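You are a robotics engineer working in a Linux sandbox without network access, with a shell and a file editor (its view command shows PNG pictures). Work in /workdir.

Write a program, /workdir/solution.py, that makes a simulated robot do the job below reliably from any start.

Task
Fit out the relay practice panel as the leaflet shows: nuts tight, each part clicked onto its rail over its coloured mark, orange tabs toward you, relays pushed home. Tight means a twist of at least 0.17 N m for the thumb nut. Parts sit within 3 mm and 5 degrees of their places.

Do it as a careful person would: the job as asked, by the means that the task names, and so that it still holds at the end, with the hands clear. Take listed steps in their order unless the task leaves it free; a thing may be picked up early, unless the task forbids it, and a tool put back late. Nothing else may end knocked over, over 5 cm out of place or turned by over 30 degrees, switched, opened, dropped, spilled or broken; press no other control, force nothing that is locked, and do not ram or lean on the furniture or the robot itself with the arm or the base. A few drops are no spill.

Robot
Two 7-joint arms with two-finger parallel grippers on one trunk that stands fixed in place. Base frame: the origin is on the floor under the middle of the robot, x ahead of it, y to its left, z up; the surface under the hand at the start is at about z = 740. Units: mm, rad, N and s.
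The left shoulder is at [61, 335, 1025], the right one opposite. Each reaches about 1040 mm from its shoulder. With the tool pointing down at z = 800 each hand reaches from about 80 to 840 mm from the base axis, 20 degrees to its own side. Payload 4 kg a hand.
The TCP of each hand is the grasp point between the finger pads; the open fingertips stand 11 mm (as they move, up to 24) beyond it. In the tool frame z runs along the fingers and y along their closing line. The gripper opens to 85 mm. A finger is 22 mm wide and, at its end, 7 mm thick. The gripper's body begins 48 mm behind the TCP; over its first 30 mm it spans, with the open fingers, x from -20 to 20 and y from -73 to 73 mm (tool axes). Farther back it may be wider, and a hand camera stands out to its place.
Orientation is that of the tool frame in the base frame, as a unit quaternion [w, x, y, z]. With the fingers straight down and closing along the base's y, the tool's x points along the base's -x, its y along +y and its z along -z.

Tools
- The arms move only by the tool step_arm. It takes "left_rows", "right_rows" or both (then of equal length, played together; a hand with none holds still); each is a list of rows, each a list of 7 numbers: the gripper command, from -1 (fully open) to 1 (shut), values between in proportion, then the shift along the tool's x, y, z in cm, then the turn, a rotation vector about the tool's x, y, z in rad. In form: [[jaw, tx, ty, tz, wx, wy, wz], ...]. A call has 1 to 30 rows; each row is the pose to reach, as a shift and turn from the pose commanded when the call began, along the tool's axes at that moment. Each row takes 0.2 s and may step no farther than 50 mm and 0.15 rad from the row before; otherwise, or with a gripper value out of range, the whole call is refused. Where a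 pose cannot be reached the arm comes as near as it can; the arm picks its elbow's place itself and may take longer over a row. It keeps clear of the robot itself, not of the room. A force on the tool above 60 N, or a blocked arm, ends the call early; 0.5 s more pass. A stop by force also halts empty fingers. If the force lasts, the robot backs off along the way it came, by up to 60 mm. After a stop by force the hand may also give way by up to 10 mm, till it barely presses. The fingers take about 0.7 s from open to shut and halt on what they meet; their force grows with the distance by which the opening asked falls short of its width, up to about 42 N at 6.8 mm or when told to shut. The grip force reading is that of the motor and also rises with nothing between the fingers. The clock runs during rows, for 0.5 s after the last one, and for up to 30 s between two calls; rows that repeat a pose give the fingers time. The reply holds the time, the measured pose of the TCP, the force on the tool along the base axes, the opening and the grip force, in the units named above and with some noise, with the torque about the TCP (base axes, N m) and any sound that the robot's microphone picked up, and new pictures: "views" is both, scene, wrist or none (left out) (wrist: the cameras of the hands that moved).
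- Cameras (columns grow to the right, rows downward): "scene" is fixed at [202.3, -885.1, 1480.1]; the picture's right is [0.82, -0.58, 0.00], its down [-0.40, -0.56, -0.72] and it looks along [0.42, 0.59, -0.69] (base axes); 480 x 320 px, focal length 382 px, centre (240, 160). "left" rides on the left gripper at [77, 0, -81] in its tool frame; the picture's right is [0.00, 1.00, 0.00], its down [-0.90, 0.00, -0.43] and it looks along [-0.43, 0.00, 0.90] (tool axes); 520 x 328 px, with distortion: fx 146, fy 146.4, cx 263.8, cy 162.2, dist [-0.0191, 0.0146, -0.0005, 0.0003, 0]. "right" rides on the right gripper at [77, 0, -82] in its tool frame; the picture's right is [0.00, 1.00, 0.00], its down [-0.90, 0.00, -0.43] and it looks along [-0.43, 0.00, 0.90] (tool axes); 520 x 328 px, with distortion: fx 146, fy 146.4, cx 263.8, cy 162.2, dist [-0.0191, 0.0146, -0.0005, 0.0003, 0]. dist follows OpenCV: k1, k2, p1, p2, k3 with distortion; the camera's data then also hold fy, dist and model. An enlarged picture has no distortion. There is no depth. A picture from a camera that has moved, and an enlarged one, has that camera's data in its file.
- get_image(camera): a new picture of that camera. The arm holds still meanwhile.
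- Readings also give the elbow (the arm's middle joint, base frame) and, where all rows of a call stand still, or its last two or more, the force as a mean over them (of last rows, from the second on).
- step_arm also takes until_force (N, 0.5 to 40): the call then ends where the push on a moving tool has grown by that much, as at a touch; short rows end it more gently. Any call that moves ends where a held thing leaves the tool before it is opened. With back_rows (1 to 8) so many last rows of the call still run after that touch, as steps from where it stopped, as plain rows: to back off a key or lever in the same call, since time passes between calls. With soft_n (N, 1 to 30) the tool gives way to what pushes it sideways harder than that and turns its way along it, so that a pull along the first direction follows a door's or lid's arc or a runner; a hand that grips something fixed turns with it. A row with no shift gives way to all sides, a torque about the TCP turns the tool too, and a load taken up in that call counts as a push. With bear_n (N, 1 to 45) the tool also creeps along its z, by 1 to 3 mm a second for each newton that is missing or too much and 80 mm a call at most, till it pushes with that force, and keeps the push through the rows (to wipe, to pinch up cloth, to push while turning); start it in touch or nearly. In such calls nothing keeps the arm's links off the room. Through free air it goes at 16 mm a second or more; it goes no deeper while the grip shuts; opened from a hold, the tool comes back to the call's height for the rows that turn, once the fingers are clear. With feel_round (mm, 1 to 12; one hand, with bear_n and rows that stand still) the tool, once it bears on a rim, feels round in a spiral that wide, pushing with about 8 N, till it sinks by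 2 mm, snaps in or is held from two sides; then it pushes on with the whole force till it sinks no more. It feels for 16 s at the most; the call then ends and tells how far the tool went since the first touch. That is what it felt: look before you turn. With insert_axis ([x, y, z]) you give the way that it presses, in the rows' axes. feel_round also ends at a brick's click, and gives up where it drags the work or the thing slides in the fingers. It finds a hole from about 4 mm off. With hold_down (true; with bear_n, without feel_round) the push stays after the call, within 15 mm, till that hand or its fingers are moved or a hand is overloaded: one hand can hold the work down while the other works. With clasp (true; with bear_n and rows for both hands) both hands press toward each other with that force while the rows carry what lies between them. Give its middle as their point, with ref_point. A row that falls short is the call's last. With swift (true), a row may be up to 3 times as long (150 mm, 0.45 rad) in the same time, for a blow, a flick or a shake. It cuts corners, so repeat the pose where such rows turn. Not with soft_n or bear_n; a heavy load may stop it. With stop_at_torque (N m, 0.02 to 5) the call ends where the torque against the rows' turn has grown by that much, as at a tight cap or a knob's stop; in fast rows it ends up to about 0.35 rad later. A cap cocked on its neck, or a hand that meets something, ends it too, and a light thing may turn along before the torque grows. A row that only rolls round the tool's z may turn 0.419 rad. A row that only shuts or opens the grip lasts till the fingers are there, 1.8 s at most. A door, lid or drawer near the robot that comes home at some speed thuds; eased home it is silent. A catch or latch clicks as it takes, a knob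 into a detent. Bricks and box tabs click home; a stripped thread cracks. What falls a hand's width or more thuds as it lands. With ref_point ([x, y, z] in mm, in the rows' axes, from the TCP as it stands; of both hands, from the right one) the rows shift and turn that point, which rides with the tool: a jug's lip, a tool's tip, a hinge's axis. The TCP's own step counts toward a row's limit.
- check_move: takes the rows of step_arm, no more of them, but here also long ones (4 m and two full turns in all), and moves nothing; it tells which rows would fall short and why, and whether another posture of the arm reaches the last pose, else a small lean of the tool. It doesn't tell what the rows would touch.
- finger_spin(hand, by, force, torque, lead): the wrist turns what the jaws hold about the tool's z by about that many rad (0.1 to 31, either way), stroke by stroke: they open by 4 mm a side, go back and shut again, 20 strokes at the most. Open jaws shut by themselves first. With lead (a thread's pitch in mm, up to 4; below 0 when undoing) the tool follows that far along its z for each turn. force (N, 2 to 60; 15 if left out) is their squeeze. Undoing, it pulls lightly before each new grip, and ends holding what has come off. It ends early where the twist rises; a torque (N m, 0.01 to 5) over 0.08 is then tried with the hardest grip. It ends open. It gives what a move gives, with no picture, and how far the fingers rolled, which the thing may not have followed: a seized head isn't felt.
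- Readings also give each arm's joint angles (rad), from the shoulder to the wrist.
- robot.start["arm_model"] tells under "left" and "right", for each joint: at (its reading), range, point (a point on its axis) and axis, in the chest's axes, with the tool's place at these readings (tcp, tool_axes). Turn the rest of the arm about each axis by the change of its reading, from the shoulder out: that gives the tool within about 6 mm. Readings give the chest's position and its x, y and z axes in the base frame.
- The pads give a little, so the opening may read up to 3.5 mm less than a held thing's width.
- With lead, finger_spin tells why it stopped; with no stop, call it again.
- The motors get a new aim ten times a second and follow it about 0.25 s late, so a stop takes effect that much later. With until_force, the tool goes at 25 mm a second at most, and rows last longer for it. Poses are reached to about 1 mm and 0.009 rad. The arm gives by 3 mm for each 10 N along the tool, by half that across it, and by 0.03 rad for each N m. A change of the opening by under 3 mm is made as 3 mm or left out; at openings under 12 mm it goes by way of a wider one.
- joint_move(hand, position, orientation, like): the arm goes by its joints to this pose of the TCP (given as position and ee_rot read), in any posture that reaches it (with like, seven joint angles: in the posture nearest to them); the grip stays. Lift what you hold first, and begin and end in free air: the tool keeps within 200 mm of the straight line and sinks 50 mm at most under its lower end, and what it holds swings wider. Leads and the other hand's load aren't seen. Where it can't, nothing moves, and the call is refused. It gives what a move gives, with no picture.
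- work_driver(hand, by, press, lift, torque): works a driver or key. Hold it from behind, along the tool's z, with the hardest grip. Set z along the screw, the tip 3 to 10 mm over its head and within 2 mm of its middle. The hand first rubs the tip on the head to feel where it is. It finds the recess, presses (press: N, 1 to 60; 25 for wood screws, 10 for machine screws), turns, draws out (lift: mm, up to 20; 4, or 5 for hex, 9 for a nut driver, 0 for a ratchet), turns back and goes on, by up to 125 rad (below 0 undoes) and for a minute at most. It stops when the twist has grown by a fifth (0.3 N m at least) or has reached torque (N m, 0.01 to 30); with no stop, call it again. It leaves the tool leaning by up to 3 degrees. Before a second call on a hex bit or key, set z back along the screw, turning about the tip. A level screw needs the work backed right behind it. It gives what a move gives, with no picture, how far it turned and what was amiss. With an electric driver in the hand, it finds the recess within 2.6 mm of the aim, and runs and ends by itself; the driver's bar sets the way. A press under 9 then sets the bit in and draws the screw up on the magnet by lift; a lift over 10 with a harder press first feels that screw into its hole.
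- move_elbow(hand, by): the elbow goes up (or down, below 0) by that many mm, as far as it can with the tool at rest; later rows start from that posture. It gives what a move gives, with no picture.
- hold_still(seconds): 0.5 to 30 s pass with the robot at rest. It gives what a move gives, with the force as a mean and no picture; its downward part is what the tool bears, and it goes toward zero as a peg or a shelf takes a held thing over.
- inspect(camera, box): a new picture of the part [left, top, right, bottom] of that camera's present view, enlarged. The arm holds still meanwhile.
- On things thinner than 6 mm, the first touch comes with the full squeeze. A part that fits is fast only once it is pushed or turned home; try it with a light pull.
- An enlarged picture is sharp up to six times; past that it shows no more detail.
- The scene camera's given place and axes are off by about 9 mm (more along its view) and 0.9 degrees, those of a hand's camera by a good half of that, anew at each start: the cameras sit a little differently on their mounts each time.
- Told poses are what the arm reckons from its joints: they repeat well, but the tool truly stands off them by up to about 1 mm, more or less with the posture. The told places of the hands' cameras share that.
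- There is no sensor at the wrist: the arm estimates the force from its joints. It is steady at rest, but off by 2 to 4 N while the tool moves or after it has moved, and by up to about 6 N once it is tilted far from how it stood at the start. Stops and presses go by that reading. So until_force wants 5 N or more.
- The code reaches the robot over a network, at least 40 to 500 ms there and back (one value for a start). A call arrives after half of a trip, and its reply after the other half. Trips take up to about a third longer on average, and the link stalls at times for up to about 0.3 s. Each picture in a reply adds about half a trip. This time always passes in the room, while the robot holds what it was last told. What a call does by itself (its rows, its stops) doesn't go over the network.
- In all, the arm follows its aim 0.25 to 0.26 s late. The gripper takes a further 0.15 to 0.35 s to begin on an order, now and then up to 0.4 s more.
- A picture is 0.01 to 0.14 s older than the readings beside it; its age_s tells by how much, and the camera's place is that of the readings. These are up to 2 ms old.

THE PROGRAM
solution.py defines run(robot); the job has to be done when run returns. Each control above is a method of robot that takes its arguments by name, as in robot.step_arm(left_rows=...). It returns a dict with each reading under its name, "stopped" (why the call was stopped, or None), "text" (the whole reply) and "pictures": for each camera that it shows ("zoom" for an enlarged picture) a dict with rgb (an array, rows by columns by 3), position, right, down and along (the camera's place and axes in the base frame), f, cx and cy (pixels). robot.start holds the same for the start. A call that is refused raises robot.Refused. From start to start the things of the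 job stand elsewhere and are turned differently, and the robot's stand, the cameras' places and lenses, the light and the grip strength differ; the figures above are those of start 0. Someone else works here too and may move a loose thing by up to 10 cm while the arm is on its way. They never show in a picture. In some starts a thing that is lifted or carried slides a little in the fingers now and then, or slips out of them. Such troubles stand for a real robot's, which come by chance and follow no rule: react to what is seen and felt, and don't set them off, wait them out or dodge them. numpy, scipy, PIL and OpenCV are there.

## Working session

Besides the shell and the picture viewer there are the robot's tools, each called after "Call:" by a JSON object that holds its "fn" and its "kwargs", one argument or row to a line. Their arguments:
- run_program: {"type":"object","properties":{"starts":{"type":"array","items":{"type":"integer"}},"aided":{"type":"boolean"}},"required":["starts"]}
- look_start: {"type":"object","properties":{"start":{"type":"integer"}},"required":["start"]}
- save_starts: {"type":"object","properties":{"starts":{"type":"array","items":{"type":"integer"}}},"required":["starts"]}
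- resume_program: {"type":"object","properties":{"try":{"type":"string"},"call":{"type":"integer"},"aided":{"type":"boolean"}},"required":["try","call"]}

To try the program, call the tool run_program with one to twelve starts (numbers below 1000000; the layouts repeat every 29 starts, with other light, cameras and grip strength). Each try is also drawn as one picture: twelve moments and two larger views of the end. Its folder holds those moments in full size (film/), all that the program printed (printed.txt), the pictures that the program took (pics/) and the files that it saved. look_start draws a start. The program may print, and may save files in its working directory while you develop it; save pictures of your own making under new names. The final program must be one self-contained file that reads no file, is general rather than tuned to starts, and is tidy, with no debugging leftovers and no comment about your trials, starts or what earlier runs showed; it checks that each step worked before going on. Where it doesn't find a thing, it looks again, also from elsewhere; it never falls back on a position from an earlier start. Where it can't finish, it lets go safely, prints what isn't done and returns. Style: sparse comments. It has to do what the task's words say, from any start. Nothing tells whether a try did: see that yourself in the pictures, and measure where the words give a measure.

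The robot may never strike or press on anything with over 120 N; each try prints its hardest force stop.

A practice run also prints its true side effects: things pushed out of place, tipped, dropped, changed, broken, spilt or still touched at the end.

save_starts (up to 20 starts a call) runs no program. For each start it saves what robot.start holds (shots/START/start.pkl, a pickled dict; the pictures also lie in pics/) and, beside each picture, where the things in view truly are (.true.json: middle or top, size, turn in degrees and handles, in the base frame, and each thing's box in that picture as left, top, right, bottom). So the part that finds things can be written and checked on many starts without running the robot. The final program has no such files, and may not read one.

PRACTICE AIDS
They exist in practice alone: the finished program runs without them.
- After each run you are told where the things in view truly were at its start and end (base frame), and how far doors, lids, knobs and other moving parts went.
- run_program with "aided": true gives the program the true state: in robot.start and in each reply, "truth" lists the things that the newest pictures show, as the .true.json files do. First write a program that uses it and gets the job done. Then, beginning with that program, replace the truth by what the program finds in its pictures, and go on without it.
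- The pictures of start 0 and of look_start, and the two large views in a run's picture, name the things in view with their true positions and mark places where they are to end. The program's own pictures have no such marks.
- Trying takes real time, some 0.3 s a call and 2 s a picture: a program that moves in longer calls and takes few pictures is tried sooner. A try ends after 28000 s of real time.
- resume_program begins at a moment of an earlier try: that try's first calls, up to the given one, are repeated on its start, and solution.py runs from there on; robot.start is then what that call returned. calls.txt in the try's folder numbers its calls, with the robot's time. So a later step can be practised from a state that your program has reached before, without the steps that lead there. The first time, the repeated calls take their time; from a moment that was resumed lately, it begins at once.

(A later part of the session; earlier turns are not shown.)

```bash
cd /workdir && cat src/f_bench.py src/t_drop.py src/t_run.py src/t_log.py
```

```text
# ---------------------------------------------------------------- the bench: looking and getting about

DETOURS = [(-back, 0, rise) for rise, back in ((0, 0), (40, 0), (40, 50), (90, 0), (70, 110), (160, 40), (120, 190))]


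class Bench:
    """The arms, and what is known of the table."""

    def __init__(self, robot):
        self.arms = [Arm(robot, "left"), Arm(robot, "right")]
        self.plate = self.top = None
        self.plate_lost = False
        self.sweep_lines = itertools.cycle((560, 490, 620))
        self.fixtures, self.loose = [], []
        self.fitted = []  # poses in the plate's frame
        self.records = collections.defaultdict(list)

    def other(self, arm):
        return self.arms[arm is self.arms[0]]

    def panel(self, without=None):
        if self.plate is None:
            return []
        bodies = [(PLATE, np.eye(4))] + [(STUD, shift(*stud)) for stud in STUDS]
        bodies += [thing.body for thing in self.fitted if thing is not without]
        return [(shape, self.plate @ frame) for shape, frame in bodies]

    def obstacles(self, without=None):
        return self.fixtures + self.panel(without) + [thing.body for thing in self.loose if thing is not without]

    def missing(self):
        known = self.loose + self.fitted + [arm.load for arm in self.arms if arm.load]
        return collections.Counter(step.kind for step in STEPS) - collections.Counter(thing.kind for thing in known)

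    def inward(self, place):
        """The level shift that takes a place well away from the table's edges."""
        cells = MAP[::5, ::5][self.top[::5, ::5]]
        return np.clip(place[..., :2], cells.min(0) + 140, cells.max(0) - 140) - place[..., :2]

    def travel(self, arm, target, alone=True):
        """Brings a hand to a pose through free air, a load over the table if it can. alone: the other arm makes way."""
        def brink(tools):
            return abs(self.inward(np.array(tools)[:, :3, 3])).max()

        other = self.other(arm)
        if alone:
            self.park(other)
        joints = arm.chain.solve(target)
        if joints is None:
            raise Trouble(f"the {arm.name} arm does not reach")
        obstacles = self.obstacles() + other.bodies(other.tool)
        needed = min(20, *(room(arm.bodies(end), obstacles) for end in (arm.aim, target))) - 3
        closest = min(340, *(arm.chain.stretch(end) for end in (arm.aim, target))) - 20
        for wary, detour, curve in itertools.product([True] * bool(arm.load) + [False], DETOURS, (0, 0.5, 1)):
            rows = arm.route(target, joints, curve, detour)
            if wary and brink(rows) > brink([arm.aim, target]) + 25:
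                continue
            halfway = [pose((a + b)[:3, 3] / 2, b[:3, :3]) for a, b in zip([arm.aim] + rows, rows)]
            if min(map(arm.chain.stretch, rows)) > closest and all(
                    room(bodies, obstacles) >= needed and lowest(bodies) > TABLE + 10
                    for bodies in map(arm.bodies, rows + halfway)):
                return arm.move(rows + [target])
        raise Trouble(f"no free way for the {arm.name} arm")

    def park(self, arm):
        if apart(arm.aim, arm.home)[0] > 10:
            self.travel(arm, arm.home, alone=False)
        if abs(arm.joints - arm.chain.solve(arm.home)).max() > 0.35 and not arm.load:
            with contextlib.suppress(Trouble):
                arm.swing(arm.home)

    def is_free(self, arm, tool):
        return arm.reaches(tool) and room(arm.bodies(tool), self.obstacles()) > 20

    def free_arms(self, place):
        """The empty hands, the one on the side of a place first."""
        return sorted((arm for arm in self.arms if not arm.load), key=lambda arm: -arm.side * place[1])

    def look_from_two_sides(self, place, radius, distance=240):
        for arm, yaw in itertools.product(self.free_arms(place), (0.5, 1.3, -0.3, 2.1, 2.9)):
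            tools = [arm.eased(arm.viewpoint(place, distance, yaw) @ shift(y=y), place) for y in (-75, 75)]
            if all(self.is_free(arm, tool) for tool in tools):
                views = []
                for tool in sorted(tools, key=lambda tool: apart(arm.aim, tool)[0]):
                    self.travel(arm, tool)
                    views.append(arm.look(place, radius))
                return views
        return []

    def sweep(self):
        """Pictures of the whole table, for each arm; from another line each time."""
        views, x = {}, next(self.sweep_lines)
        for arm in self.arms:
            views[arm] = []
            for y in arm.side * np.array([590, 440, 290, 150, 40]):
                self.travel(arm, arm.viewpoint((x, y, TABLE), 400, PI / 2, 0.15))
                views[arm] += [arm.look((ahead, y, TABLE), 120) for ahead in (390, 610, 850)]
            arm.wood = wood_tint(views[arm][1:9:3])
            for view in views[arm]:
                view.wood = arm.wood
        return views

    def calibrate(self, arm):
        """Finds how a hand's camera truly sits, from views of the plate's perforation."""
        sightings = []
        for yaw, lean in ((0.2, 0), (0.2, 0.5), (1.3, -0.45), (2.3, 0), (3.4, 0), (1.8, 0.4), (-0.4, 0.2), (0.8, 0)):
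            tool = arm.viewpoint(self.plate[:3, 3], 250, yaw, lean)
            if self.is_free(arm, tool):
                self.travel(arm, tool)
                arm.rest()
                view = arm.look(self.plate[:3, 3], 105)
                if (seen := sight_plate(view, self.plate)) is not None:
                    sightings.append((view.camera, seen))
            for some in itertools.combinations(sightings, 5):
                error, plate, misfit = solve_mount(some)
                if misfit < 1.2:
                    arm.mount_error, self.plate = arm.mount_error @ error, plate
                    return error
        raise Trouble(f"the {arm.name} camera could not be calibrated")

    def survey(self):
        for arm in sorted(self.arms, key=lambda arm: -arm.side * arm.tool[1, 3]):
            self.park(arm)
        by_arm = self.sweep()
        views = sum(by_arm.values(), [])
        self.plate, score = search_plate(PLATE, self.arms[1].look((560, 0, TABLE), 260), [(560, 0)], 260)
        if score < 0.3:
            raise Trouble("the plate was not found")
        self.find_table(views)
        for arm in self.arms[::-1]:
            error = self.calibrate(arm)
            for view in by_arm[arm]:
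                view.camera = view.camera @ error
        self.find_table(views)
        bars = find_bars([(CHANNEL_KIND, TABLE), (KINDS["rail"], TABLE + REST_TOP)], 3, self.unexplained(views), views)
        self.fixtures += [bar.body for bar in bars if bar.kind is CHANNEL_KIND]
        self.loose = [bar for bar in bars if bar.kind is not CHANNEL_KIND]
        if len(bars) != 3 or len(self.loose) != 2:
            raise Trouble("the rails were not found")
        middle = (self.loose[0].middle + self.loose[1].middle) / 2
        self.fixtures.append((RAIL_REST, shift(*middle[:2], TABLE) @ turn(z=heading(self.loose[0].frame))))
        self.take_stock(views)
        return self.record(*self.fixtures[1])

    def find_table(self, views):
        clutter = clutter_map(views)
        self.top = table_top(clutter)
        leaflet = find_leaflet((clutter > 0.7) & (depth_in(self.top) > 3) & ~footprint(self.panel(), 15))
        self.fixtures, self.loose = [(LEAFLET, fit(LEAFLET, leaflet, views[2::3], reach=8)[0])], []

    def unexplained(self, views, share=0.7):
        known = self.obstacles()
        clutter = clutter_map(views, known)
        shown = (depth_in(self.top) > 3) & ~np.isnan(clutter) & ~footprint(known, 6)
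        return ndimage.binary_fill_holes((clutter > share) & shown) & shown

    def take_stock(self, views, share=0.7):
        """Strikes off what the pictures no longer show, and looks closely at whatever is new in them."""
        self.loose = [thing for thing in self.loose if not is_gone(thing, views)]
        rail = KINDS["rail"]
        if self.missing()[rail]:
            levels = [(rail, TABLE), (rail, TABLE + REST_TOP)]
            self.loose += find_bars(levels, self.missing()[rail], self.unexplained(views, share), views)
        mask = self.unexplained(views, share)
        small = [kind for kind in KINDS.values() if kind is not rail]
        for _ in range(40):
            patch = next_patch(mask)
            if not patch or not self.missing() and all(thing.likeness > 0.3 for thing in self.loose):
                break
            place = patch[1][:3, 3]
            close = self.look_from_two_sides(place, 62)
            thing = close and identify(kinds_by_colour(small, patch, close), place, close, radius=32)
            if close and len(self.missing()) < 3 and not (thing and thing.likeness > 0.42):
                thing = likeliest([thing, *(find_tumbled(kind, place + 8 * Z, close, self.obstacles())
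                                            for kind in self.missing() if kind is not rail)])
            mask &= ~footprint([patch, thing.body] if thing else [patch], 9)
            if thing:
                self.enter(thing)
                if thing.middle[2] > TABLE + 20:
                    mask &= self.unexplained(views, share)

    def enter(self, thing):
        """Adds a thing to the stock. If that makes one too many of its kind, the least likely is something else."""
        rivals = [other for other in self.loose if clashes(*thing.body, [other.body])]
        if any(other.likeness >= thing.likeness or other.shape is RAIL for other in rivals):
            return
        self.loose = [other for other in self.loose if other not in rivals]
        if not self.missing()[thing.kind]:
            self.loose.append(thing)
            thing = min((t for t in self.loose if t.kind is thing.kind), key=lambda t: t.likeness)
            self.loose.remove(thing)
            thing = identify([kind for kind in self.missing() if kind.shape is not RAIL], thing.middle, thing.views)
        if thing:
            self.loose.append(thing)

    def record(self, shape, frame):
        """Keeps a picture of a thing from above, against which whatever falls on it later will stand out."""
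        options = [(arm, arm.viewpoint(frame[:3, 3], 300, yaw)) for arm in self.arms for yaw in (0, 0.8, 1.6, 2.4)]
        for arm, tool in sorted(options, key=lambda option: np.dot(apart(option[0].tool, option[1]), (1, 50))):
            if self.is_free(arm, tool):
                self.travel(arm, tool)
                view = arm.look(frame[:3, 3], 165).carried(inv(frame))
                self.records[shape] = [(arm, view, len(self.fitted))] + self.records[shape][:3]
                return True
        return False

    def rummage(self, shape, frame, age=0):
        """Looks for what is missing on a thing that was recorded. age: how many records to go back."""
        if not self.records[shape] or not self.missing():
            return
        arm, before, fitted = self.records[shape][age % len(self.records[shape])]
        added = [(thing.shape, self.plate @ thing.frame) for thing in self.fitted[fitted:]]
        before = before.carried(frame)
        for _ in range(2 if shape is PLATE else 1):
            self.travel(arm, arm.eased(before.tool))
            now = arm.look(frame[:3, 3], 165)
            if shape is PLATE:
                was, seen = (track_plate(assembly(*self.fitted), view, frame) for view in (before, now))
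                if was is not None and seen is not None:
                    before = before.carried(seen @ inv(was))
                    self.plate = frame = seen
        for patch in changed_patches(before, now, shape, frame, added)[:3]:
            for kind in self.missing():
                views = self.look_from_two_sides(now.ground(patch.mean(0), frame[2, 3] + 25), kind.shape.radius + 35)
                place = locate_patch(patch, now, views) - 7 * Z
                if views and (thing := find_tumbled(kind, place, views + [now], self.obstacles(), patch)):
                    self.loose.append(thing)

    def search(self, place, attempt):
        """Looks for what is missing: round a place first, then on the plate and the channel, then all over."""
        self.take_stock(self.look_from_two_sides(np.r_[place[:2], TABLE], 190, 340))
        self.rummage(PLATE, self.plate, attempt)
        self.rummage(*self.fixtures[1])
        if self.missing():
            views = sum(self.sweep().values(), [])
            self.take_stock(views)
            self.take_stock(views, 0.3)

    def find_plate(self, arm):
        """Updates the loose plate's pose from where the hand is; tells whether it has kept its place."""
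        between = (self.plate[:3, 3] + np.r_[arm.tool[:2, 3], self.plate[2, 3]]) / 2
        plate = track_plate(assembly(*self.fitted), arm.look(between, 100, arm.bodies(arm.tool)[3:]), self.plate)
        if plate is None:
            self.plate_lost = True
            raise Trouble("the plate is not where it was")
        self.plate, before = plate, self.plate
        return apart(before, plate)[0] < 5

    def search_plate(self):
        views = self.look_from_two_sides(self.plate[:3, 3], 190, 340)
        if views:
            shape, places = assembly(*self.fitted), self.plate[:3, 3] + spots((-75, 0, 75), (-75, 0, 75), [0])
            plate, score = best_of([fit(shape, self.plate, views), search_plate(shape, views[1], places, 45)])
            if score > 0.3:
                self.plate, self.plate_lost = plate, False
                return
        raise Trouble("the plate was not found")


DROP=dict(n=0,searches=0); rng=np.random.default_rng(int(time.time()*1000)%100000)
@spy(Fitter,'tighten')
def _(f,b,nut,r): nut.frame=nut.frame@shift(z=THREAD); return True
class GiveUp(Exception): pass
@spy(Fitter,'search')
def _(f,b,*p):
    DROP['searches']+=1
    if DROP['searches']>4: raise GiveUp()
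    f(b,*p)
    if b.missing(): DROP['searches']+=2
@spy(Fitter,'seat')
def _(f,b,a,s):
    if DROP['n']:
        DROP['n']-=1
        b.travel(a,a.eased(shift(*rng.uniform(-45,45,2),HOVER)@b.plate@s@a.grip.tool))
        b.last_place=a.held[:3,3]; log('DROP',NAME[a.load.kind],b.last_place)
        a.set_gap(a.gap+20); a.load=None; a.rest(1); return False
    return f(b,a,s)
@spy(Fitter,'fit_part')
def _(f,b,st):
    DROP.update(n=int(rng.random()<(.5 if st.kind.shape in(RAIL,NUT) else .8)),searches=0)
    try: return f(b,st)
    except (GiveUp,Trouble) as e:
        log('GIVE UP',st.name,e); b.recover(); b.clear_hands()
        if st.kind.shape is RAIL: raise Trouble('rail')
        if not b.missing()[st.kind]: b.loose.remove(min((t for t in b.loose if t.kind is st.kind),key=lambda t:apart(t.frame,b.plate)[0]))
        DROP.setdefault('lost',collections.Counter()).update(b.missing())
@spy(Fitter,'missing')
def _(f,b): return f(b)-DROP.get('lost',collections.Counter())
final_run=run; T0=time.time()
def run(robot):
    STATE['start']=dict(robot.start)
    try: final_run(Spy(robot))
    except Exception: log(traceback.format_exc()); print('CRASHED')
    log('end real %.0f cpu %.0f MB %.0f'%(time.time()-T0,time.process_time(),resource.getrusage(0).ru_maxrss/1e3))


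import pickle,time,builtins,traceback,resource
np.set_printoptions(precision=1,suppress=True,linewidth=200)
cv2.setNumThreads(1)
DEG=np.array([1,1,1,57.3,57.3,57.3])
NAME={k:n for n,k in KINDS.items()}; NAME[CHANNEL_KIND]='channel'
LOG=open('log.txt','w',buffering=1); STATE=dict(clock=0,calls=0,truth=None,pic=0)
def log(*a): builtins.print('%4d %5.0f'%(STATE['calls'],STATE['clock']),*[('%.2f'%x if isinstance(x,(float,np.floating)) else x) for x in a],file=LOG)
SHAPES={id(v):n for n,v in list(globals().items()) if isinstance(v,Shape)}
def dump(v): return dict(png=cv2.imencode('.png',v.rgb)[1],f=v.f,c=v.centre,camera=v.camera,tool=v.tool,wood=v.wood,gap=v.gap,truth=v.truth,n=v.n,blockers=[(SHAPES[id(s)],f) for s,f in v.blockers[2:] if id(s) in SHAPES])
def save(tag,**d):
    b=pickle.dumps((tag,d)); STATE['bytes']=STATE.get('bytes',0)+len(b); open('data%02d.pkl'%(STATE['bytes']//25e6),'ab').write(b)
class Spy:
    def __init__(s,r): s.r=r; s.start=r.start; s.Refused=r.Refused
    def __getattr__(s,n):
        def f(**k):
            STATE['calls']+=1
            r=getattr(s.r,n)(**k); STATE['clock']=r.get('clock',STATE['clock']); STATE['reply']=r
            if n=='inspect': STATE['truth']=r.get('truth')
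            extra=[l for l in r['text'].split('\n') if 'heard' in l or 'out of reach' in l]
            if r['stopped'] and 'as much as was asked' not in r['stopped'] or extra: log('     >',n,r['stopped'],extra)
            return r
        return f
def spy(owner,name):
    def deco(g):
        f=owner[name] if isinstance(owner,dict) else getattr(owner,name)
        h=lambda *a,**k: g(f,*a,**k)
        owner.__setitem__(name,h) if isinstance(owner,dict) else setattr(owner,name,h)
    return deco
@spy(Arm,'look')
def _(f,a,*r,**k):
    v=f(a,*r,**k); v.gap=a.gap; v.truth=STATE['truth']; v.n=STATE['calls']; return v
@spy(Trouble,'__init__')
def _(f,s,*a): log('TROUBLE',*a,'@',' '.join(x.name for x in traceback.extract_stack()[:-2] if x.name not in('_','<lambda>'))[-70:]); f(s,*a)
@spy(globals(),'solve_mount')
def _(f,s): r=f(s); log('mount',r[0][:3,3],r[1][:3,3],np.degrees(heading(r[1])),r[2]); return r
@spy(globals(),'identify')
def _(f,kinds,place,views,*a,**k):
    t=time.process_time(); th=f(kinds,place,views,*a,**k)
    log('identify',np.array(place[:2]),len(kinds),'->',*([NAME[th.kind],th.likeness,th.middle,th.votes] if th else [None]),'%.1fs'%(time.process_time()-t))
    if len(views)==2: save('identify',place=place,views=[dump(v) for v in views],name=th and NAME[th.kind],frame=th and th.frame)
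    return th
@spy(Bench,'take_stock')
def _(f,b,views,*a):
    save('stock',views=[dump(v) for v in views]); f(b,views,*a); log('stock: missing',[NAME[k] for k in b.missing()])
@spy(Bench,'sweep')
def _(f,b,*a):
    r=f(b,*a); save('sweep',views=[dump(v) for v in sum(r.values(),[])]); return r
@spy(globals(),'search_plate')
def _(f,s,v,*a):
    r=f(s,v,*a); save('search_plate',views=[dump(v)]); log('search_plate',r[0][:3,3],np.degrees(heading(r[0])),r[1]); return r
def gs(g): return 'y%s z%s w%.0f'%(g.tool[:3,1].round().astype(int),g.tool[:3,2],g.width)
def snap(b): save('bench',plate=b.plate,top=b.top,fixtures=[(SHAPES[id(s)],f) for s,f in b.fixtures],loose=[(NAME[t.kind],t.frame,t.votes,t.likeness) for t in b.loose],fitted=[(NAME[t.kind],t.frame) for t in b.fitted],arms=[(a.mount_error,a.wood) for a in b.arms],start=STATE.pop('start',None),calls=STATE['calls'])
@spy(Fitter,'fit_part')
def _(f,b,st): log('=====',st.name,'real %.0f cpu %.0f'%(time.time()-T0,time.process_time())); snap(b); return f(b,st)
@spy(Fitter,'turn_to_face')
def _(f,b): log('===== turn'); snap(b); return f(b)
@spy(Fitter,'pick')
def _(f,b,t,h): log('pick',NAME[t.kind],t.middle,h.arm.name,gs(h.grip),'cost',h.cost,'room',h.room); return f(b,t,h)
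@spy(Fitter,'take')
def _(f,b,a,t,g):
    e=offset(t.frame@g.tool,a.tool)*DEG
    try: return f(b,a,t,g)
    finally: log('  take',e,'gap',a.gap,'F',a.force)
@spy(Fitter,'hand_over')
def _(f,b,a,h): log('hand_over',h.frame[:3,3],gs(h.grip),h.cost); return f(b,a,h)
@spy(Fitter,'set_aside')
def _(f,b,a,*w): a.load and log('set_aside'); return f(b,a,*w)
@spy(Fitter,'seat')
def _(f,b,a,s):
    log('seat',a.name,gs(a.grip)); STATE['seat']=(b,s)
    try: return f(b,a,s)
    finally: STATE['seat']=None
@spy(Fitter,'press_on_top')
def _(f,*a): log('PRESS ON TOP'); return f(*a)
@spy(Fitter,'check_load')
def _(f,*a):
    x=f(*a)
    if not x: log('  SHIFTED',a[1].load.in_doubt)
    return x
def where(a):
    b,s=STATE['seat']; p=inv(b.plate)@a.held; return np.r_[(p-s)[:3,3],rotvec(p[:3,:3]@s[:3,:3].T)]*DEG
@spy(Arm,'feel')
def _(f,a,*r,**k):
    x=f(a,*r,**k)
    if STATE.get('seat') and a.load and (x or where(a)[2]<8): log('  touch' if x else '  no touch',where(a),'F',a.force)
    elif x: log('  touch',offset(r[0],a.tool)*DEG,a.force)
    return x
@spy(Fitter,'push_home')
def _(f,b,a,*u):
    STATE['trace']=tr=[]; x=f(b,a,*u); STATE['trace']=None; log('  push',x,' '.join('%.1f:%.0f'%(w[2],F[2]) for w,F in tr),'side',tr[-2][1][:2] if len(tr)>1 else '',where(a)); return x
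@spy(Arm,'call')
def _(f,a,c,**k):
    r=f(a,c,**k)
    if STATE.get('trace') is not None: STATE['trace'].append((where(a),a.force))
    if c=='finger_spin': log('  spin',r.get('fingers rolled'),r.get('strokes'),a.gap,a.force,r.get(a.name+'_torque'))
    return r
@spy(globals(),'fit_in_hand')
def _(f,s,g,v):
    x,sc=f(s,g,v); log('  held',np.r_[v.tool[:3,:3].T@(apply(x,s.middle)-apply(g,s.middle)),v.tool[:3,:3].T@rotvec(x[:3,:3]@g[:3,:3].T)]*DEG,sc); save('held',shape=SHAPES[id(s)],guess=g,frame=x,views=[dump(v)]); return x,sc
@spy(Thing,'orient')
def _(f,t,vs):
    was=t.votes.any(); x=f(t,vs)
    if x and was: log('  GUISE CHANGED',t.votes)
    return x
@spy(globals(),'track_plate')
def _(f,s,v,g):
    x=f(s,v,g)
    if x is None or apart(g,x)[0]>2: log('  plate',None if x is None else offset(g,x)*DEG); save('plate',guess=g,frame=x,views=[dump(v)])
    return x
@spy(Fitter,'measure')
def _(f,b,a,t,*r):
    e,sc=f(b,a,t,*r); log('  SEATED',e*DEG,sc); return e,sc
@spy(Planner,'stroke')
def _(f,b,p): x=f(b,p); log('stroke',x[0].name,x[1][:2,3],len(x[2]),len(p),p[-1][:2,3],np.degrees(heading(p[-1]))); return x
@spy(globals(),'find_tumbled')
def _(f,kind,place,views,known,*a):
    t=time.process_time(); th=f(kind,place,views,known,*a)
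    log('tumbled',NAME[kind],np.array(place),'->',*([th.likeness,th.middle,th.frame[2,:3],th.votes] if th else [None]),'%.1fs'%(time.process_time()-t))
    save('tumbled',place=place,views=[dump(v) for v in views],name=NAME[kind],frame=th and th.frame,known=[(SHAPES[id(s)],x) for s,x in known],patch=a[0] if a else None)
    return th
@spy(globals(),'changed_patches')
def _(f,a,b,s,z,*k):
    r=f(a,b,s,z,*k); log('changes',[len(p) for p in r]); save('changes',views=[dump(a),dump(b)],shape=SHAPES[id(s)],frame=z); return r
@spy(Fitter,'recover')
def _(f,b):
    import sys
    e=sys.exc_info()[1]
    if e is not None and not isinstance(e,Trouble): log('TROUBLE Traceback',traceback.format_exc())
    return f(b)
```

```bash
cd /workdir && cat src/e_survey.py src/d_arm.py
```

```text
# ---------------------------------------------------------------- finding things

CELL = 2.0
MAP_CORNER = np.array([150.0, -860.0])
MAP = MAP_CORNER + CELL * np.dstack(np.mgrid[:460, :860])


def wood_tint(views):
    return np.median(np.vstack([tint(view.rgb[::6, ::6]).reshape(-1, 3) for view in views]), axis=0)


def disc(radius):
    return cv2.getStructuringElement(cv2.MORPH_ELLIPSE, (2 * int(radius / CELL) + 1,) * 2)


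def footprint(items, margin=0.0):
    mask = np.zeros(MAP.shape[:2], np.uint8)
    for shape, frame in items:
        for solid in shape.solids:
            cells = (apply(frame, solid)[:, :2] - MAP_CORNER)[:, ::-1] / CELL
            cv2.fillConvexPoly(mask, cv2.convexHull(cells.round().astype(np.int32)), 1)
    return cv2.dilate(mask, disc(margin)) > 0


def depth_in(mask):
    return CELL * cv2.distanceTransform(mask.astype(np.uint8), cv2.DIST_L2, cv2.DIST_MASK_PRECISE)


def clutter_map(views, known=()):
    """For each cell of the table, the share of pictures that show no bare wood there; nan if none shows it."""
    cells = np.dstack([MAP, np.full(MAP.shape[:2], TABLE + 6)])
    seen, odd = np.zeros((2, *MAP.shape[:2]))
    for view in views:
        hidden = cv2.dilate(sum(view.outline(*blocker) for blocker in view.blockers[:2]), np.ones((25, 25)))
        for body in known:
            hidden |= cv2.dilate(view.outline(*body), np.ones((19, 19) if body[0] is LEAFLET else (7, 7)))
        pixels = np.clip(view.project(cells), -9, 9999)
        shown = view.covers(pixels) & (sample(hidden, pixels) == 0)
        seen += shown
        odd += shown * sample(view.odd, pixels)
    return odd / np.where(seen > 0, seen, np.nan)


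def largest_patch(mask):
    labels, count = ndimage.label(mask)
    if not count:
        raise Trouble("the table is not in view")
    return labels == 1 + np.bincount(labels.ravel())[1:].argmax()


def table_top(clutter):
    """The cells of the table: unlike the tiled floor it has long runs of one colour."""
    top = np.ones(clutter.shape, bool)
    for axis, kernel in ((1, (3, 101)), (0, (101, 3))):
        runs = cv2.morphologyEx((clutter < 0.3).astype(np.uint8), cv2.MORPH_OPEN, np.ones(kernel), borderValue=0)
        span = np.nonzero((largest_patch(clutter < 0.3) & (runs > 0)).any(axis))[0]
        index = np.indices(top.shape)[1 - axis]
        top &= (index >= span[0]) & (index <= span[-1])
    return top


def find_leaflet(mask):
    """The pose of the leaflet's foot: the longest side of the largest patch that faces the robot."""
    patch = largest_patch(cv2.morphologyEx(mask.astype(np.uint8), cv2.MORPH_OPEN, disc(28)))
    hull = ConvexHull(MAP[patch])
    ends = hull.points[hull.simplices]
    outward = hull.equations[(np.linalg.norm(ends[:, 0] - ends[:, 1], axis=1) * -hull.equations[:, 0]).argmax()]
    along = np.array([outward[1], -outward[0]])
    foot = hull.points[hull.points @ outward[:2] + outward[2] > -20] @ along
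    middle = along * (foot.min() + foot.max()) / 2 - outward[:2] * outward[2]
    return shift(*middle, TABLE) @ turn(z=np.arctan2(-outward[1], -outward[0]))


def best_views(views, point, radius, count=2):
    """The pictures that show the surroundings of a point most steeply."""
    rim = ring(radius, 0, n=12) + point

    def merit(view):
        return view.shows(rim).mean() + 0.3 * unit(view.camera[:3, 3] - point)[2]

    return sorted((view for view in views if view.shows(point[None])[0]), key=merit, reverse=True)[:count]


def colour_match(kind, colour, slack=1.0):
    return np.exp(-0.5 * np.sum(((colour - kind.colour) / (slack * kind.colour_spread)) ** 2))


def likeness(kind, frame, views, known=()):
    """How well edges, colour and a bare rim bear out that this thing lies here. Glare only ever brightens."""
    colours, rims = [], []
    for view in views:
        mask = view.outline(kind.shape, frame)
        beyond = cv2.distanceTransform(1 - mask, cv2.DIST_L2, 3) / view.scale(frame[:3, 3])
        rim = (beyond > 5) & (beyond < 10)
        rims.append(0.3 if known else view.odd[rim].sum() / max(rim.sum(), 1))
        colours.append(view.colour(mask))
    darkest = min(colours, key=lambda colour: colour[2])
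    return edge_score(kind.shape, frame, views) * (0.3 + 0.7 * colour_match(kind, darkest)) * (1 - 0.5 * np.mean(rims))


def likeliest(things):
    return max(filter(None, things), key=lambda thing: thing.likeness, default=None)


def identify(kinds, place, views, level=TABLE, radius=25):
    """The likeliest thing near a place, or None. The usual ways to lie are tried first."""
    best = None
    for usual in (True, False):
        fits = {}
        for kind in kinds:
            if kind.shape not in fits:
                trials = [frame for rest in (kind.rests if usual else kind.tumbles) for view in views[:2] for frame in
                          match(kind.shape, all_headings(kind.shape, rest, place, level), view, radius)]
                trials.sort(key=lambda frame: -edge_score(kind.shape, frame, views, 1.5))
                fits[kind.shape] = [fit(kind.shape, frame, views)[0] for frame in trials[:6]]
            best = likeliest([best] + [Thing(kind, f, likeness(kind, f, views), views) for f in fits[kind.shape]])
        if best and best.likeness > 0.42:
            break
    if best and best.likeness > 0.18:
        best.orient(views)
        return best
    return None


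def fallen_rails(place, views):
    """Poses for a rail that lies about level, either way up. Its slots repeat, so it is also slid along."""
    steps = [shift(x=x) for x in range(-30, 31, 5)] + [shift(0, y, z) for y in (-4, 0, 4) for z in (-6, 0, 6)]
    for rest in (UPRIGHT, OVERTURNED):
        trials = [frame for level in TABLE + np.arange(4, 45, 8) for view in views[:2]
                  for frame in match(RAIL, all_headings(RAIL, rest, place, level, 120), view, 70, keep=2)]
        trials.sort(key=lambda frame: -edge_score(RAIL, frame, views, 2))
        frame, score = best_of(fit(RAIL, trial, views, (20, 20, 20, 0.05, 0.05, 0.05), reach=4) for trial in trials[:8])
        for _ in range(2):
            frame, score = best_of(fit(RAIL, frame @ step, views, FREE, reach=2.5) for step in steps)
        if score > 0.5:
            yield frame


def fallen_parts(shape, place, views, count=150):
    """Poses for a small part that may lie in any way at all."""
    slants = [turn(x=np.arccos(1 - 2 * k / count)) @ turn(z=2.4 * k) for k in range(count + 1)]
    slants = [slant @ pose(-shape.middle) for slant in slants if np.ptp(apply(slant, shape.corners)[:, 2]) < 80]
    frames = [frame for slant in slants
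              for frame in all_headings(shape, slant, place, place[2] + lowest([(shape, slant)]))]
    for view in views[:2]:
        for frame in match(shape, frames, view, 14 + shape.radius / 4, keep=16, finest=1.7):
            ray = unit(apply(frame, shape.middle) - view.camera[:3, 3])
            frame = max((pose(d * ray) @ frame for d in range(-20, 21, 4)),
                        key=lambda f: edge_score(shape, f, views, 2))
            for reach in (4, 2.5):
                frame = fit(shape, frame, views, FREE, reach=reach)[0]
            yield frame


def find_tumbled(kind, place, views, known, patch=None):
    """A thing that has fallen on the known things near a place, or None. patch: its pixels in the last picture."""
    shape, things = kind.shape, []
    for frame in fallen_rails(place, views) if shape is RAIL else fallen_parts(shape, place, views):
        if not clashes(shape, frame, known) and lowest([(shape, frame)]) > TABLE - 3:
            if patch is None:
                merit = likeness(kind, frame, views, known)
            else:
                outline = views[-1].outline(shape, frame)
                merit = edge_score(shape, frame, views) * outline[patch[:, 1], patch[:, 0]].sum() / (outline.sum() + 1)
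            things.append(Thing(kind, frame, merit, views))
    best = likeliest(things)
    if best and best.likeness > 0.25:
        best.orient(views)
        return best
    return None


def changed_patches(before, now, shape, frame, added=()):
    """The pixels of each patch on a thing that differs between two pictures from one place, the most striking first."""
    pixels = np.dstack(np.indices(now.rgb.shape[:2])[::-1])
    earlier = before.project(now.ground(pixels, frame[2, 3]))
    old, new = (cv2.GaussianBlur(tint(rgb), (0, 0), 1) for rgb in exposed_alike(sample(before.rgb, earlier), now.rgb))
    beyond = new - np.clip(new, cv2.erode(old, None), cv2.dilate(old, None))
    change = np.linalg.norm(beyond * (2, 2, 1), axis=2) * cv2.erode(np.uint8(before.covers(earlier)), np.ones((7, 7)))
    for body in added:
        change *= cv2.dilate(now.outline(*body), np.ones((9, 9))) == 0
    within = now.outline(shape, frame) | now.outline(shape, shift(z=25) @ frame)
    changed = cv2.GaussianBlur(np.minimum(change, 0.25), (0, 0), 2.5) > 0.08
    labels, count = ndimage.label(changed & (cv2.dilate(within, np.ones((41, 41))) > 0))
    patches = [patch for patch in (labels == k + 1 for k in range(count)) if within[patch].sum() > 120]
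    return [pixels[patch] for patch in sorted(patches, key=lambda patch: -(change * within)[patch].sum())]


def locate_patch(pixels, view, others):
    """Where a patch of one picture is, from the level at which the other pictures agree with it."""
    def disagreement(points):
        return sum(abs(tint(sample(other.rgb, other.project(points))) - tints).mean(0) @ (2, 2, 1) for other in others)

    pixels = pixels[::1 + len(pixels) // 2000]
    tints = tint(sample(view.rgb, pixels))
    return min((view.ground(pixels, z) for z in TABLE + np.arange(6, 110, 3)), key=disagreement).mean(0)


def kinds_by_colour(kinds, body, views):
    colours = [view.colour(view.outline(*body)) for view in views]
    return [kind for kind in kinds if max(colour_match(kind, colour, 2) for colour in colours) > 0.3]


def find_bars(choices, count, mask, views):
    """Up to count long things in a mask. choices: their kinds, each with the level that it may lie on."""
    around = CELL * np.dstack(np.mgrid[-56:57, -56:57])
    bars = [(abs(around @ rotation(a * Z)[:2, :2]) < (110, 13)).all(2) for a in np.arange(0, PI, PI / 24)]
    found, tried = [], np.zeros(mask.shape, bool)
    for _ in range(count + 6):
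        rest = (mask & ~footprint([thing.body for thing in found], 17)).astype(np.float32)
        cover = functools.reduce(np.maximum, (cv2.filter2D(rest, -1, bar / bar.sum()) for bar in bars))
        cover = cv2.GaussianBlur(cover, (0, 0), 2) * ~tried
        if len(found) == count or cover.max() < 0.4:
            break
        place = np.r_[MAP[np.unravel_index(cover.argmax(), cover.shape)], TABLE + REST_TOP]
        tried |= np.linalg.norm(MAP - place[:2], axis=2) < 20
        near = best_views(views, place, 120, 3)
        thing = near and likeliest(identify([kind], place, near, level, 45) for kind, level in choices)
        if thing and edge_score(*thing.body, near) > 0.27 and room([thing.body], [t.body for t in found]) > 0:
            across = [shift(y=y) @ turn(z=a) for y in (0, -4, 4, -9, 9) for a in (0, -0.03, 0.03)]
            for steps in (across, [shift(x=x) for x in range(-50, 51, 5)]) * 2:
                thing.frame = best_of(fit(thing.shape, thing.frame @ step, near) for step in steps)[0]
            found.append(thing)
    return found


def next_patch(mask):
    """The middle of the leftmost patch that could be a part, as a round body; or None."""
    depth = depth_in(mask)
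    peaks = (depth >= 6) & (depth == cv2.dilate(depth, np.ones((25, 25))))
    if not peaks.any():
        return None
    best = MAP[peaks][:, 1].argmax()
    return Shape([cylinder(min(depth[peaks][best], 30), -10, 10)], pitch=8), shift(*MAP[peaks][best], TABLE + 10)


def is_gone(thing, views):
    """Whether the pictures show that a thing no longer lies as it did."""
    views = [view for view in best_views(views, thing.middle, thing.shape.radius)
             if view.shows(apply(thing.frame, thing.shape.skin)).mean() > 0.7]
    if not views or (here := fit(*thing.body, views, reach=2)[1]) > 0.5:
        return False
    trials = match(thing.shape, all_headings(*thing.body, thing.middle, lowest([thing.body])), views[0], 22)
    return here < 0.18 or max(fit(thing.shape, frame, views)[1] for frame in trials) > 1.25 * here + 0.05


# ---------------------------------------------------------------- arms

DOWN = turn(y=PI)
OPEN = 85.0


def floats(values):
    return [float(v) for v in values]


class Chain:
    """Kinematics of one arm."""

    def __init__(self, start, name):
        model = start["arm_model"][name]
        chest = pose(start["chest position"], np.array(start["chest axes"]).T)
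        self.zero = np.array(model["at"])
        self.low, self.high = np.array(model["range"]).T
        self.points = apply(chest, model["point"])
        self.axes = unit(np.array(model["axis"]) @ chest[:3, :3].T)
        self.tool = chest @ pose(model["tcp"], np.array(model["tool_axes"]).T)
        self.shoulder = self.points[1]
        self.wrist = apply(inv(self.tool), self.points[5])
        self.shortest, self.longest = 260, np.linalg.norm(np.diff(self.points[1::2], axis=0), axis=1).sum() - 12

    def forward(self, joints):
        frame, points, axes = np.eye(4), np.zeros((7, 3)), np.zeros((7, 3))
        for i, (point, axis) in enumerate(zip(self.points, self.axes)):
            points[i], axes[i] = frame[:3, :3] @ point + frame[:3, 3], frame[:3, :3] @ axis
            frame[:3, :3] = frame[:3, :3] @ rotation(axis * (joints[i] - self.zero[i]))
            frame[:3, 3] = points[i] - frame[:3, :3] @ point
        return frame @ self.tool, points, axes

    def stretch(self, target):
        return np.linalg.norm(apply(target, self.wrist) - self.shoulder)

    def spans(self, target):
        return self.shortest < self.stretch(target) < self.longest

    def drawn_in(self, target):
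        """A tool pose, shifted just enough to lie within the arm's span."""
        stretch = self.stretch(target)
        outward = unit(apply(target, self.wrist) - self.shoulder)
        return pose(outward * (np.clip(stretch, self.shortest, self.longest) - stretch)) @ target

    def descend(self, target, joints, elbow):
        joints = np.array(joints, float)
        for _ in range(40):
            tool, points, axes = self.forward(joints)
            miss = np.r_[(target - tool)[:3, 3] / 400, rotvec(target[:3, :3] @ tool[:3, :3].T), elbow - joints[2]]
            if abs(miss).max() < 1e-3:
                return wrap(joints)
            slope = np.vstack([np.cross(axes, tool[:3, 3] - points).T / 400, axes.T, np.eye(7)[2]])
            step = np.linalg.solve(slope.T @ slope + 1e-3 * np.eye(7), slope.T @ miss)
            joints += step * min(1, 0.6 / (abs(step[:6]).max() + 1e-9))
            joints[3] = max(joints[3], 0.15)
        return None

    def solve(self, target):
        """Joint angles for a tool pose with the elbow up and room at every joint, or None."""
        if not self.spans(target):
            return None
        for elbow in (-0.5, -0.9, -0.1, -1.3, 0.3):
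            joints = self.descend(target, (0, 0.7, elbow, 1.4, 0.3, 1.1, 0), elbow)
            if joints is None:
                continue
            flipped = wrap(joints * (1, 1, 1, 1, 1, -1, 1) + (0, 0, 0, 0, PI, 0, PI))
            joints = flipped if joints[5] < 0 else joints
            room = np.minimum(joints - self.low, self.high - joints)
            if (room > (0.15, 0.15, 0.15, 0.08, 0.2, 0.08, 0.15)).all() and joints[5] > 0.25 and joints[1] < 1.45:
                return joints
        return None


class Arm:
    """One arm with its gripper and camera."""

    def __init__(self, robot, name):
        self.robot, self.name = robot, name
        self.side = 1 if name == "left" else -1
        self.chain = Chain(robot.start, name)
        self.read(robot.start)
        self.aim = self.tool
        self.asked = OPEN
        self.lens = robot.start["pictures"][name]
        self.mount = inv(self.tool) @ told_pose(self.lens)
        self.mount_error = np.eye(4)
        self.wood = np.zeros(3)
        self.home = shift(400, self.side * 450, 1030) @ turn(z=self.side * 1.5) @ DOWN
        self.load = self.grip = None
        self.clicked = False

    @property
    def held(self):
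        return self.tool @ inv(self.grip.tool)

    def bodies(self, tool):
        """The hand at a pose, with what it holds."""
        held = [(self.load.shape, tool @ inv(self.grip.tool))] if self.load else []
        return hand(max(self.gap, self.asked), tool) + held

    def reaches(self, tool):
        return self.side * tool[1, 3] > -260 and self.chain.solve(tool) is not None

    def eased(self, tool, pivot=None):
        """A tool pose, leant just enough to lie within the arm's length."""
        pivot = tool[:3, 3] if pivot is None else pivot
        axis = unit(np.cross(pivot - self.chain.shoulder, Z))
        leant = (pose(pivot, rotation(axis * lean)) @ pose(-pivot) @ tool for lean in np.arange(0, 1, 0.02))
        return next(filter(self.chain.spans, leant), tool)

    def route(self, target, joints, curve, detour):
        """Rows to a target, turning as the joints would. curve: 0 is a straight line, 1 the joints' own arc."""
        ends = ((self.joints, self.aim), (joints, target))
        errors = [offset(self.chain.forward(angles)[0], tool) for angles, tool in ends]
        rows = [self.aim, self.aim]
        for k in np.linspace(0, 1, 241):
            turned = self.chain.forward(mix(self.joints, joints, k))[0] @ nudge(mix(*errors, k))
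            place = mix(mix(self.aim, target, k), turned, curve)[:3, 3] + min(1, 5 * k, 5 - 5 * k) * np.array(detour)
            row = self.chain.drawn_in(pose(place, turned[:3, :3]))
            if (np.array(apart(rows[-2], row)) < (46, 0.14)).all():
                rows.pop()
            rows.append(row)
        return rows[1:]

    def read(self, reply):
        w, x, y, z = reply[self.name + "_ee_rot"]
        self.tool = pose(reply[self.name + "_position"], Rotation.from_quat([x, y, z, w]).as_matrix())
        self.joints = np.array(reply[self.name + "_joint angles"])
        self.force = np.array(reply[self.name + "_wrist_force"])
        self.gap = reply[self.name + "_finger_gap"]

    def call(self, control, **arguments):
        try:
            reply = getattr(self.robot, control)(**arguments)
        except self.robot.Refused as refusal:
            raise Trouble(f"{control} was refused: {refusal}") from refusal
        if self.name + "_position" in reply:
            self.read(reply)
        self.clicked |= any(sound in reply["text"] for sound in ("snap", "click"))
        return reply

    def rest(self, seconds=0.5):
        return self.call("hold_still", seconds=seconds)

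    def play(self, poses, **options):
        jaw = 1 - 2 * self.asked / OPEN
        for first in range(0, len(poses), 30):
            batch = poses[first:first + 30]
            rows = [floats([jaw, *offset(self.aim, p) / (10, 10, 10, 1, 1, 1)]) for p in batch]
            reply = self.call("step_arm", **{self.name + "_rows": rows}, **options)
            short = "out of reach" in reply["text"]
            self.aim = self.tool if reply["stopped"] or short else batch[-1]
            if short and apart(self.tool, batch[-1])[0] > 3 and not reply["stopped"]:
                raise Trouble(f"the {self.name} arm fell short")
            if reply["stopped"]:
                break
        return reply

    def move(self, poses):
        """Plays rows that should meet nothing."""
        reply = self.play(poses)
        if reply["stopped"]:
            raise Trouble(f"the {self.name} arm stopped: {reply['stopped']}")
        return reply

    def line(self, target, speed):
        six = offset(self.aim, target)
        n = int(max(np.linalg.norm(six[:3]) / (0.2 * speed), np.linalg.norm(six[3:]) / 0.12)) + 1
        return [self.aim @ nudge(six * (k + 1) / n) for k in range(n)]

    def glide(self, target, speed=100.0):
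        return self.move(self.line(target, speed))

    def feel(self, target, force=9.0):
        """Creeps toward a pose, aiming off by as much as the arm now lags; tells whether it touched something."""
        return bool(self.play(self.line(target @ inv(self.tool) @ self.aim, 20), until_force=force)["stopped"])

    def approach(self, *targets):
        """Creeps through poses where nothing should be touched."""
        for target in targets:
            if self.feel(target) and apart(self.tool, target)[0] > 2:
                raise Trouble(f"the {self.name} hand met something")

    def rise(self, by):
        return self.move([self.eased(row) for row in self.line(shift(z=by) @ self.aim, 90)])

    def swing(self, target):
        x, y, z, w = Rotation.from_matrix(target[:3, :3]).as_quat()
        reply = self.call("joint_move", hand=self.name, position=floats(target[:3, 3]),
                          orientation=floats((w, x, y, z)), like=floats(self.chain.solve(target)))
        self.aim = self.tool if reply["stopped"] else target
        return reply

    def set_gap(self, gap):
        self.asked = float(np.clip(gap, 0, OPEN))
        return self.play([self.aim] * 2)

    def look(self, point, radius, blockers=()):
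        """An enlarged picture that shows radius mm around a point."""
        local = apply(inv(self.tool @ self.mount @ self.mount_error), point)
        depth = max(local[2], 30)
        size = np.array(self.lens["rgb"].shape[1::-1])
        high = np.clip(self.lens["f"] * radius * np.linalg.norm(local) / depth ** 2, size[1] / 12, size[1] / 2.1)
        half = size / size[1] * high
        middle = np.clip(self.lens["f"] * local[:2] / depth + (self.lens["cx"], self.lens["cy"]), half, size - half)
        reply = self.call("inspect", camera=self.name, box=floats([*(middle - half), *(middle + half)]))
        picture = reply["pictures"]["zoom"]
        told = told_pose(picture)
        self.tool = told @ inv(self.mount)
        return View(picture, told @ self.mount_error, self.tool, [*hand(self.gap, self.tool)[:2], *blockers], self.wood)

    def viewpoint(self, point, distance, yaw, lean=0.0):
        """The tool pose, leaning forward by lean, that sees a point well clear of the fingers."""
        axes = turn(z=self.side * yaw) @ turn(y=-lean) @ DOWN
        sight = distance * np.array([0, -np.sin(0.3), np.cos(0.3)])
        return self.eased(pose(point - apply(axes @ self.mount, sight)) @ axes, np.array(point, float))
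```

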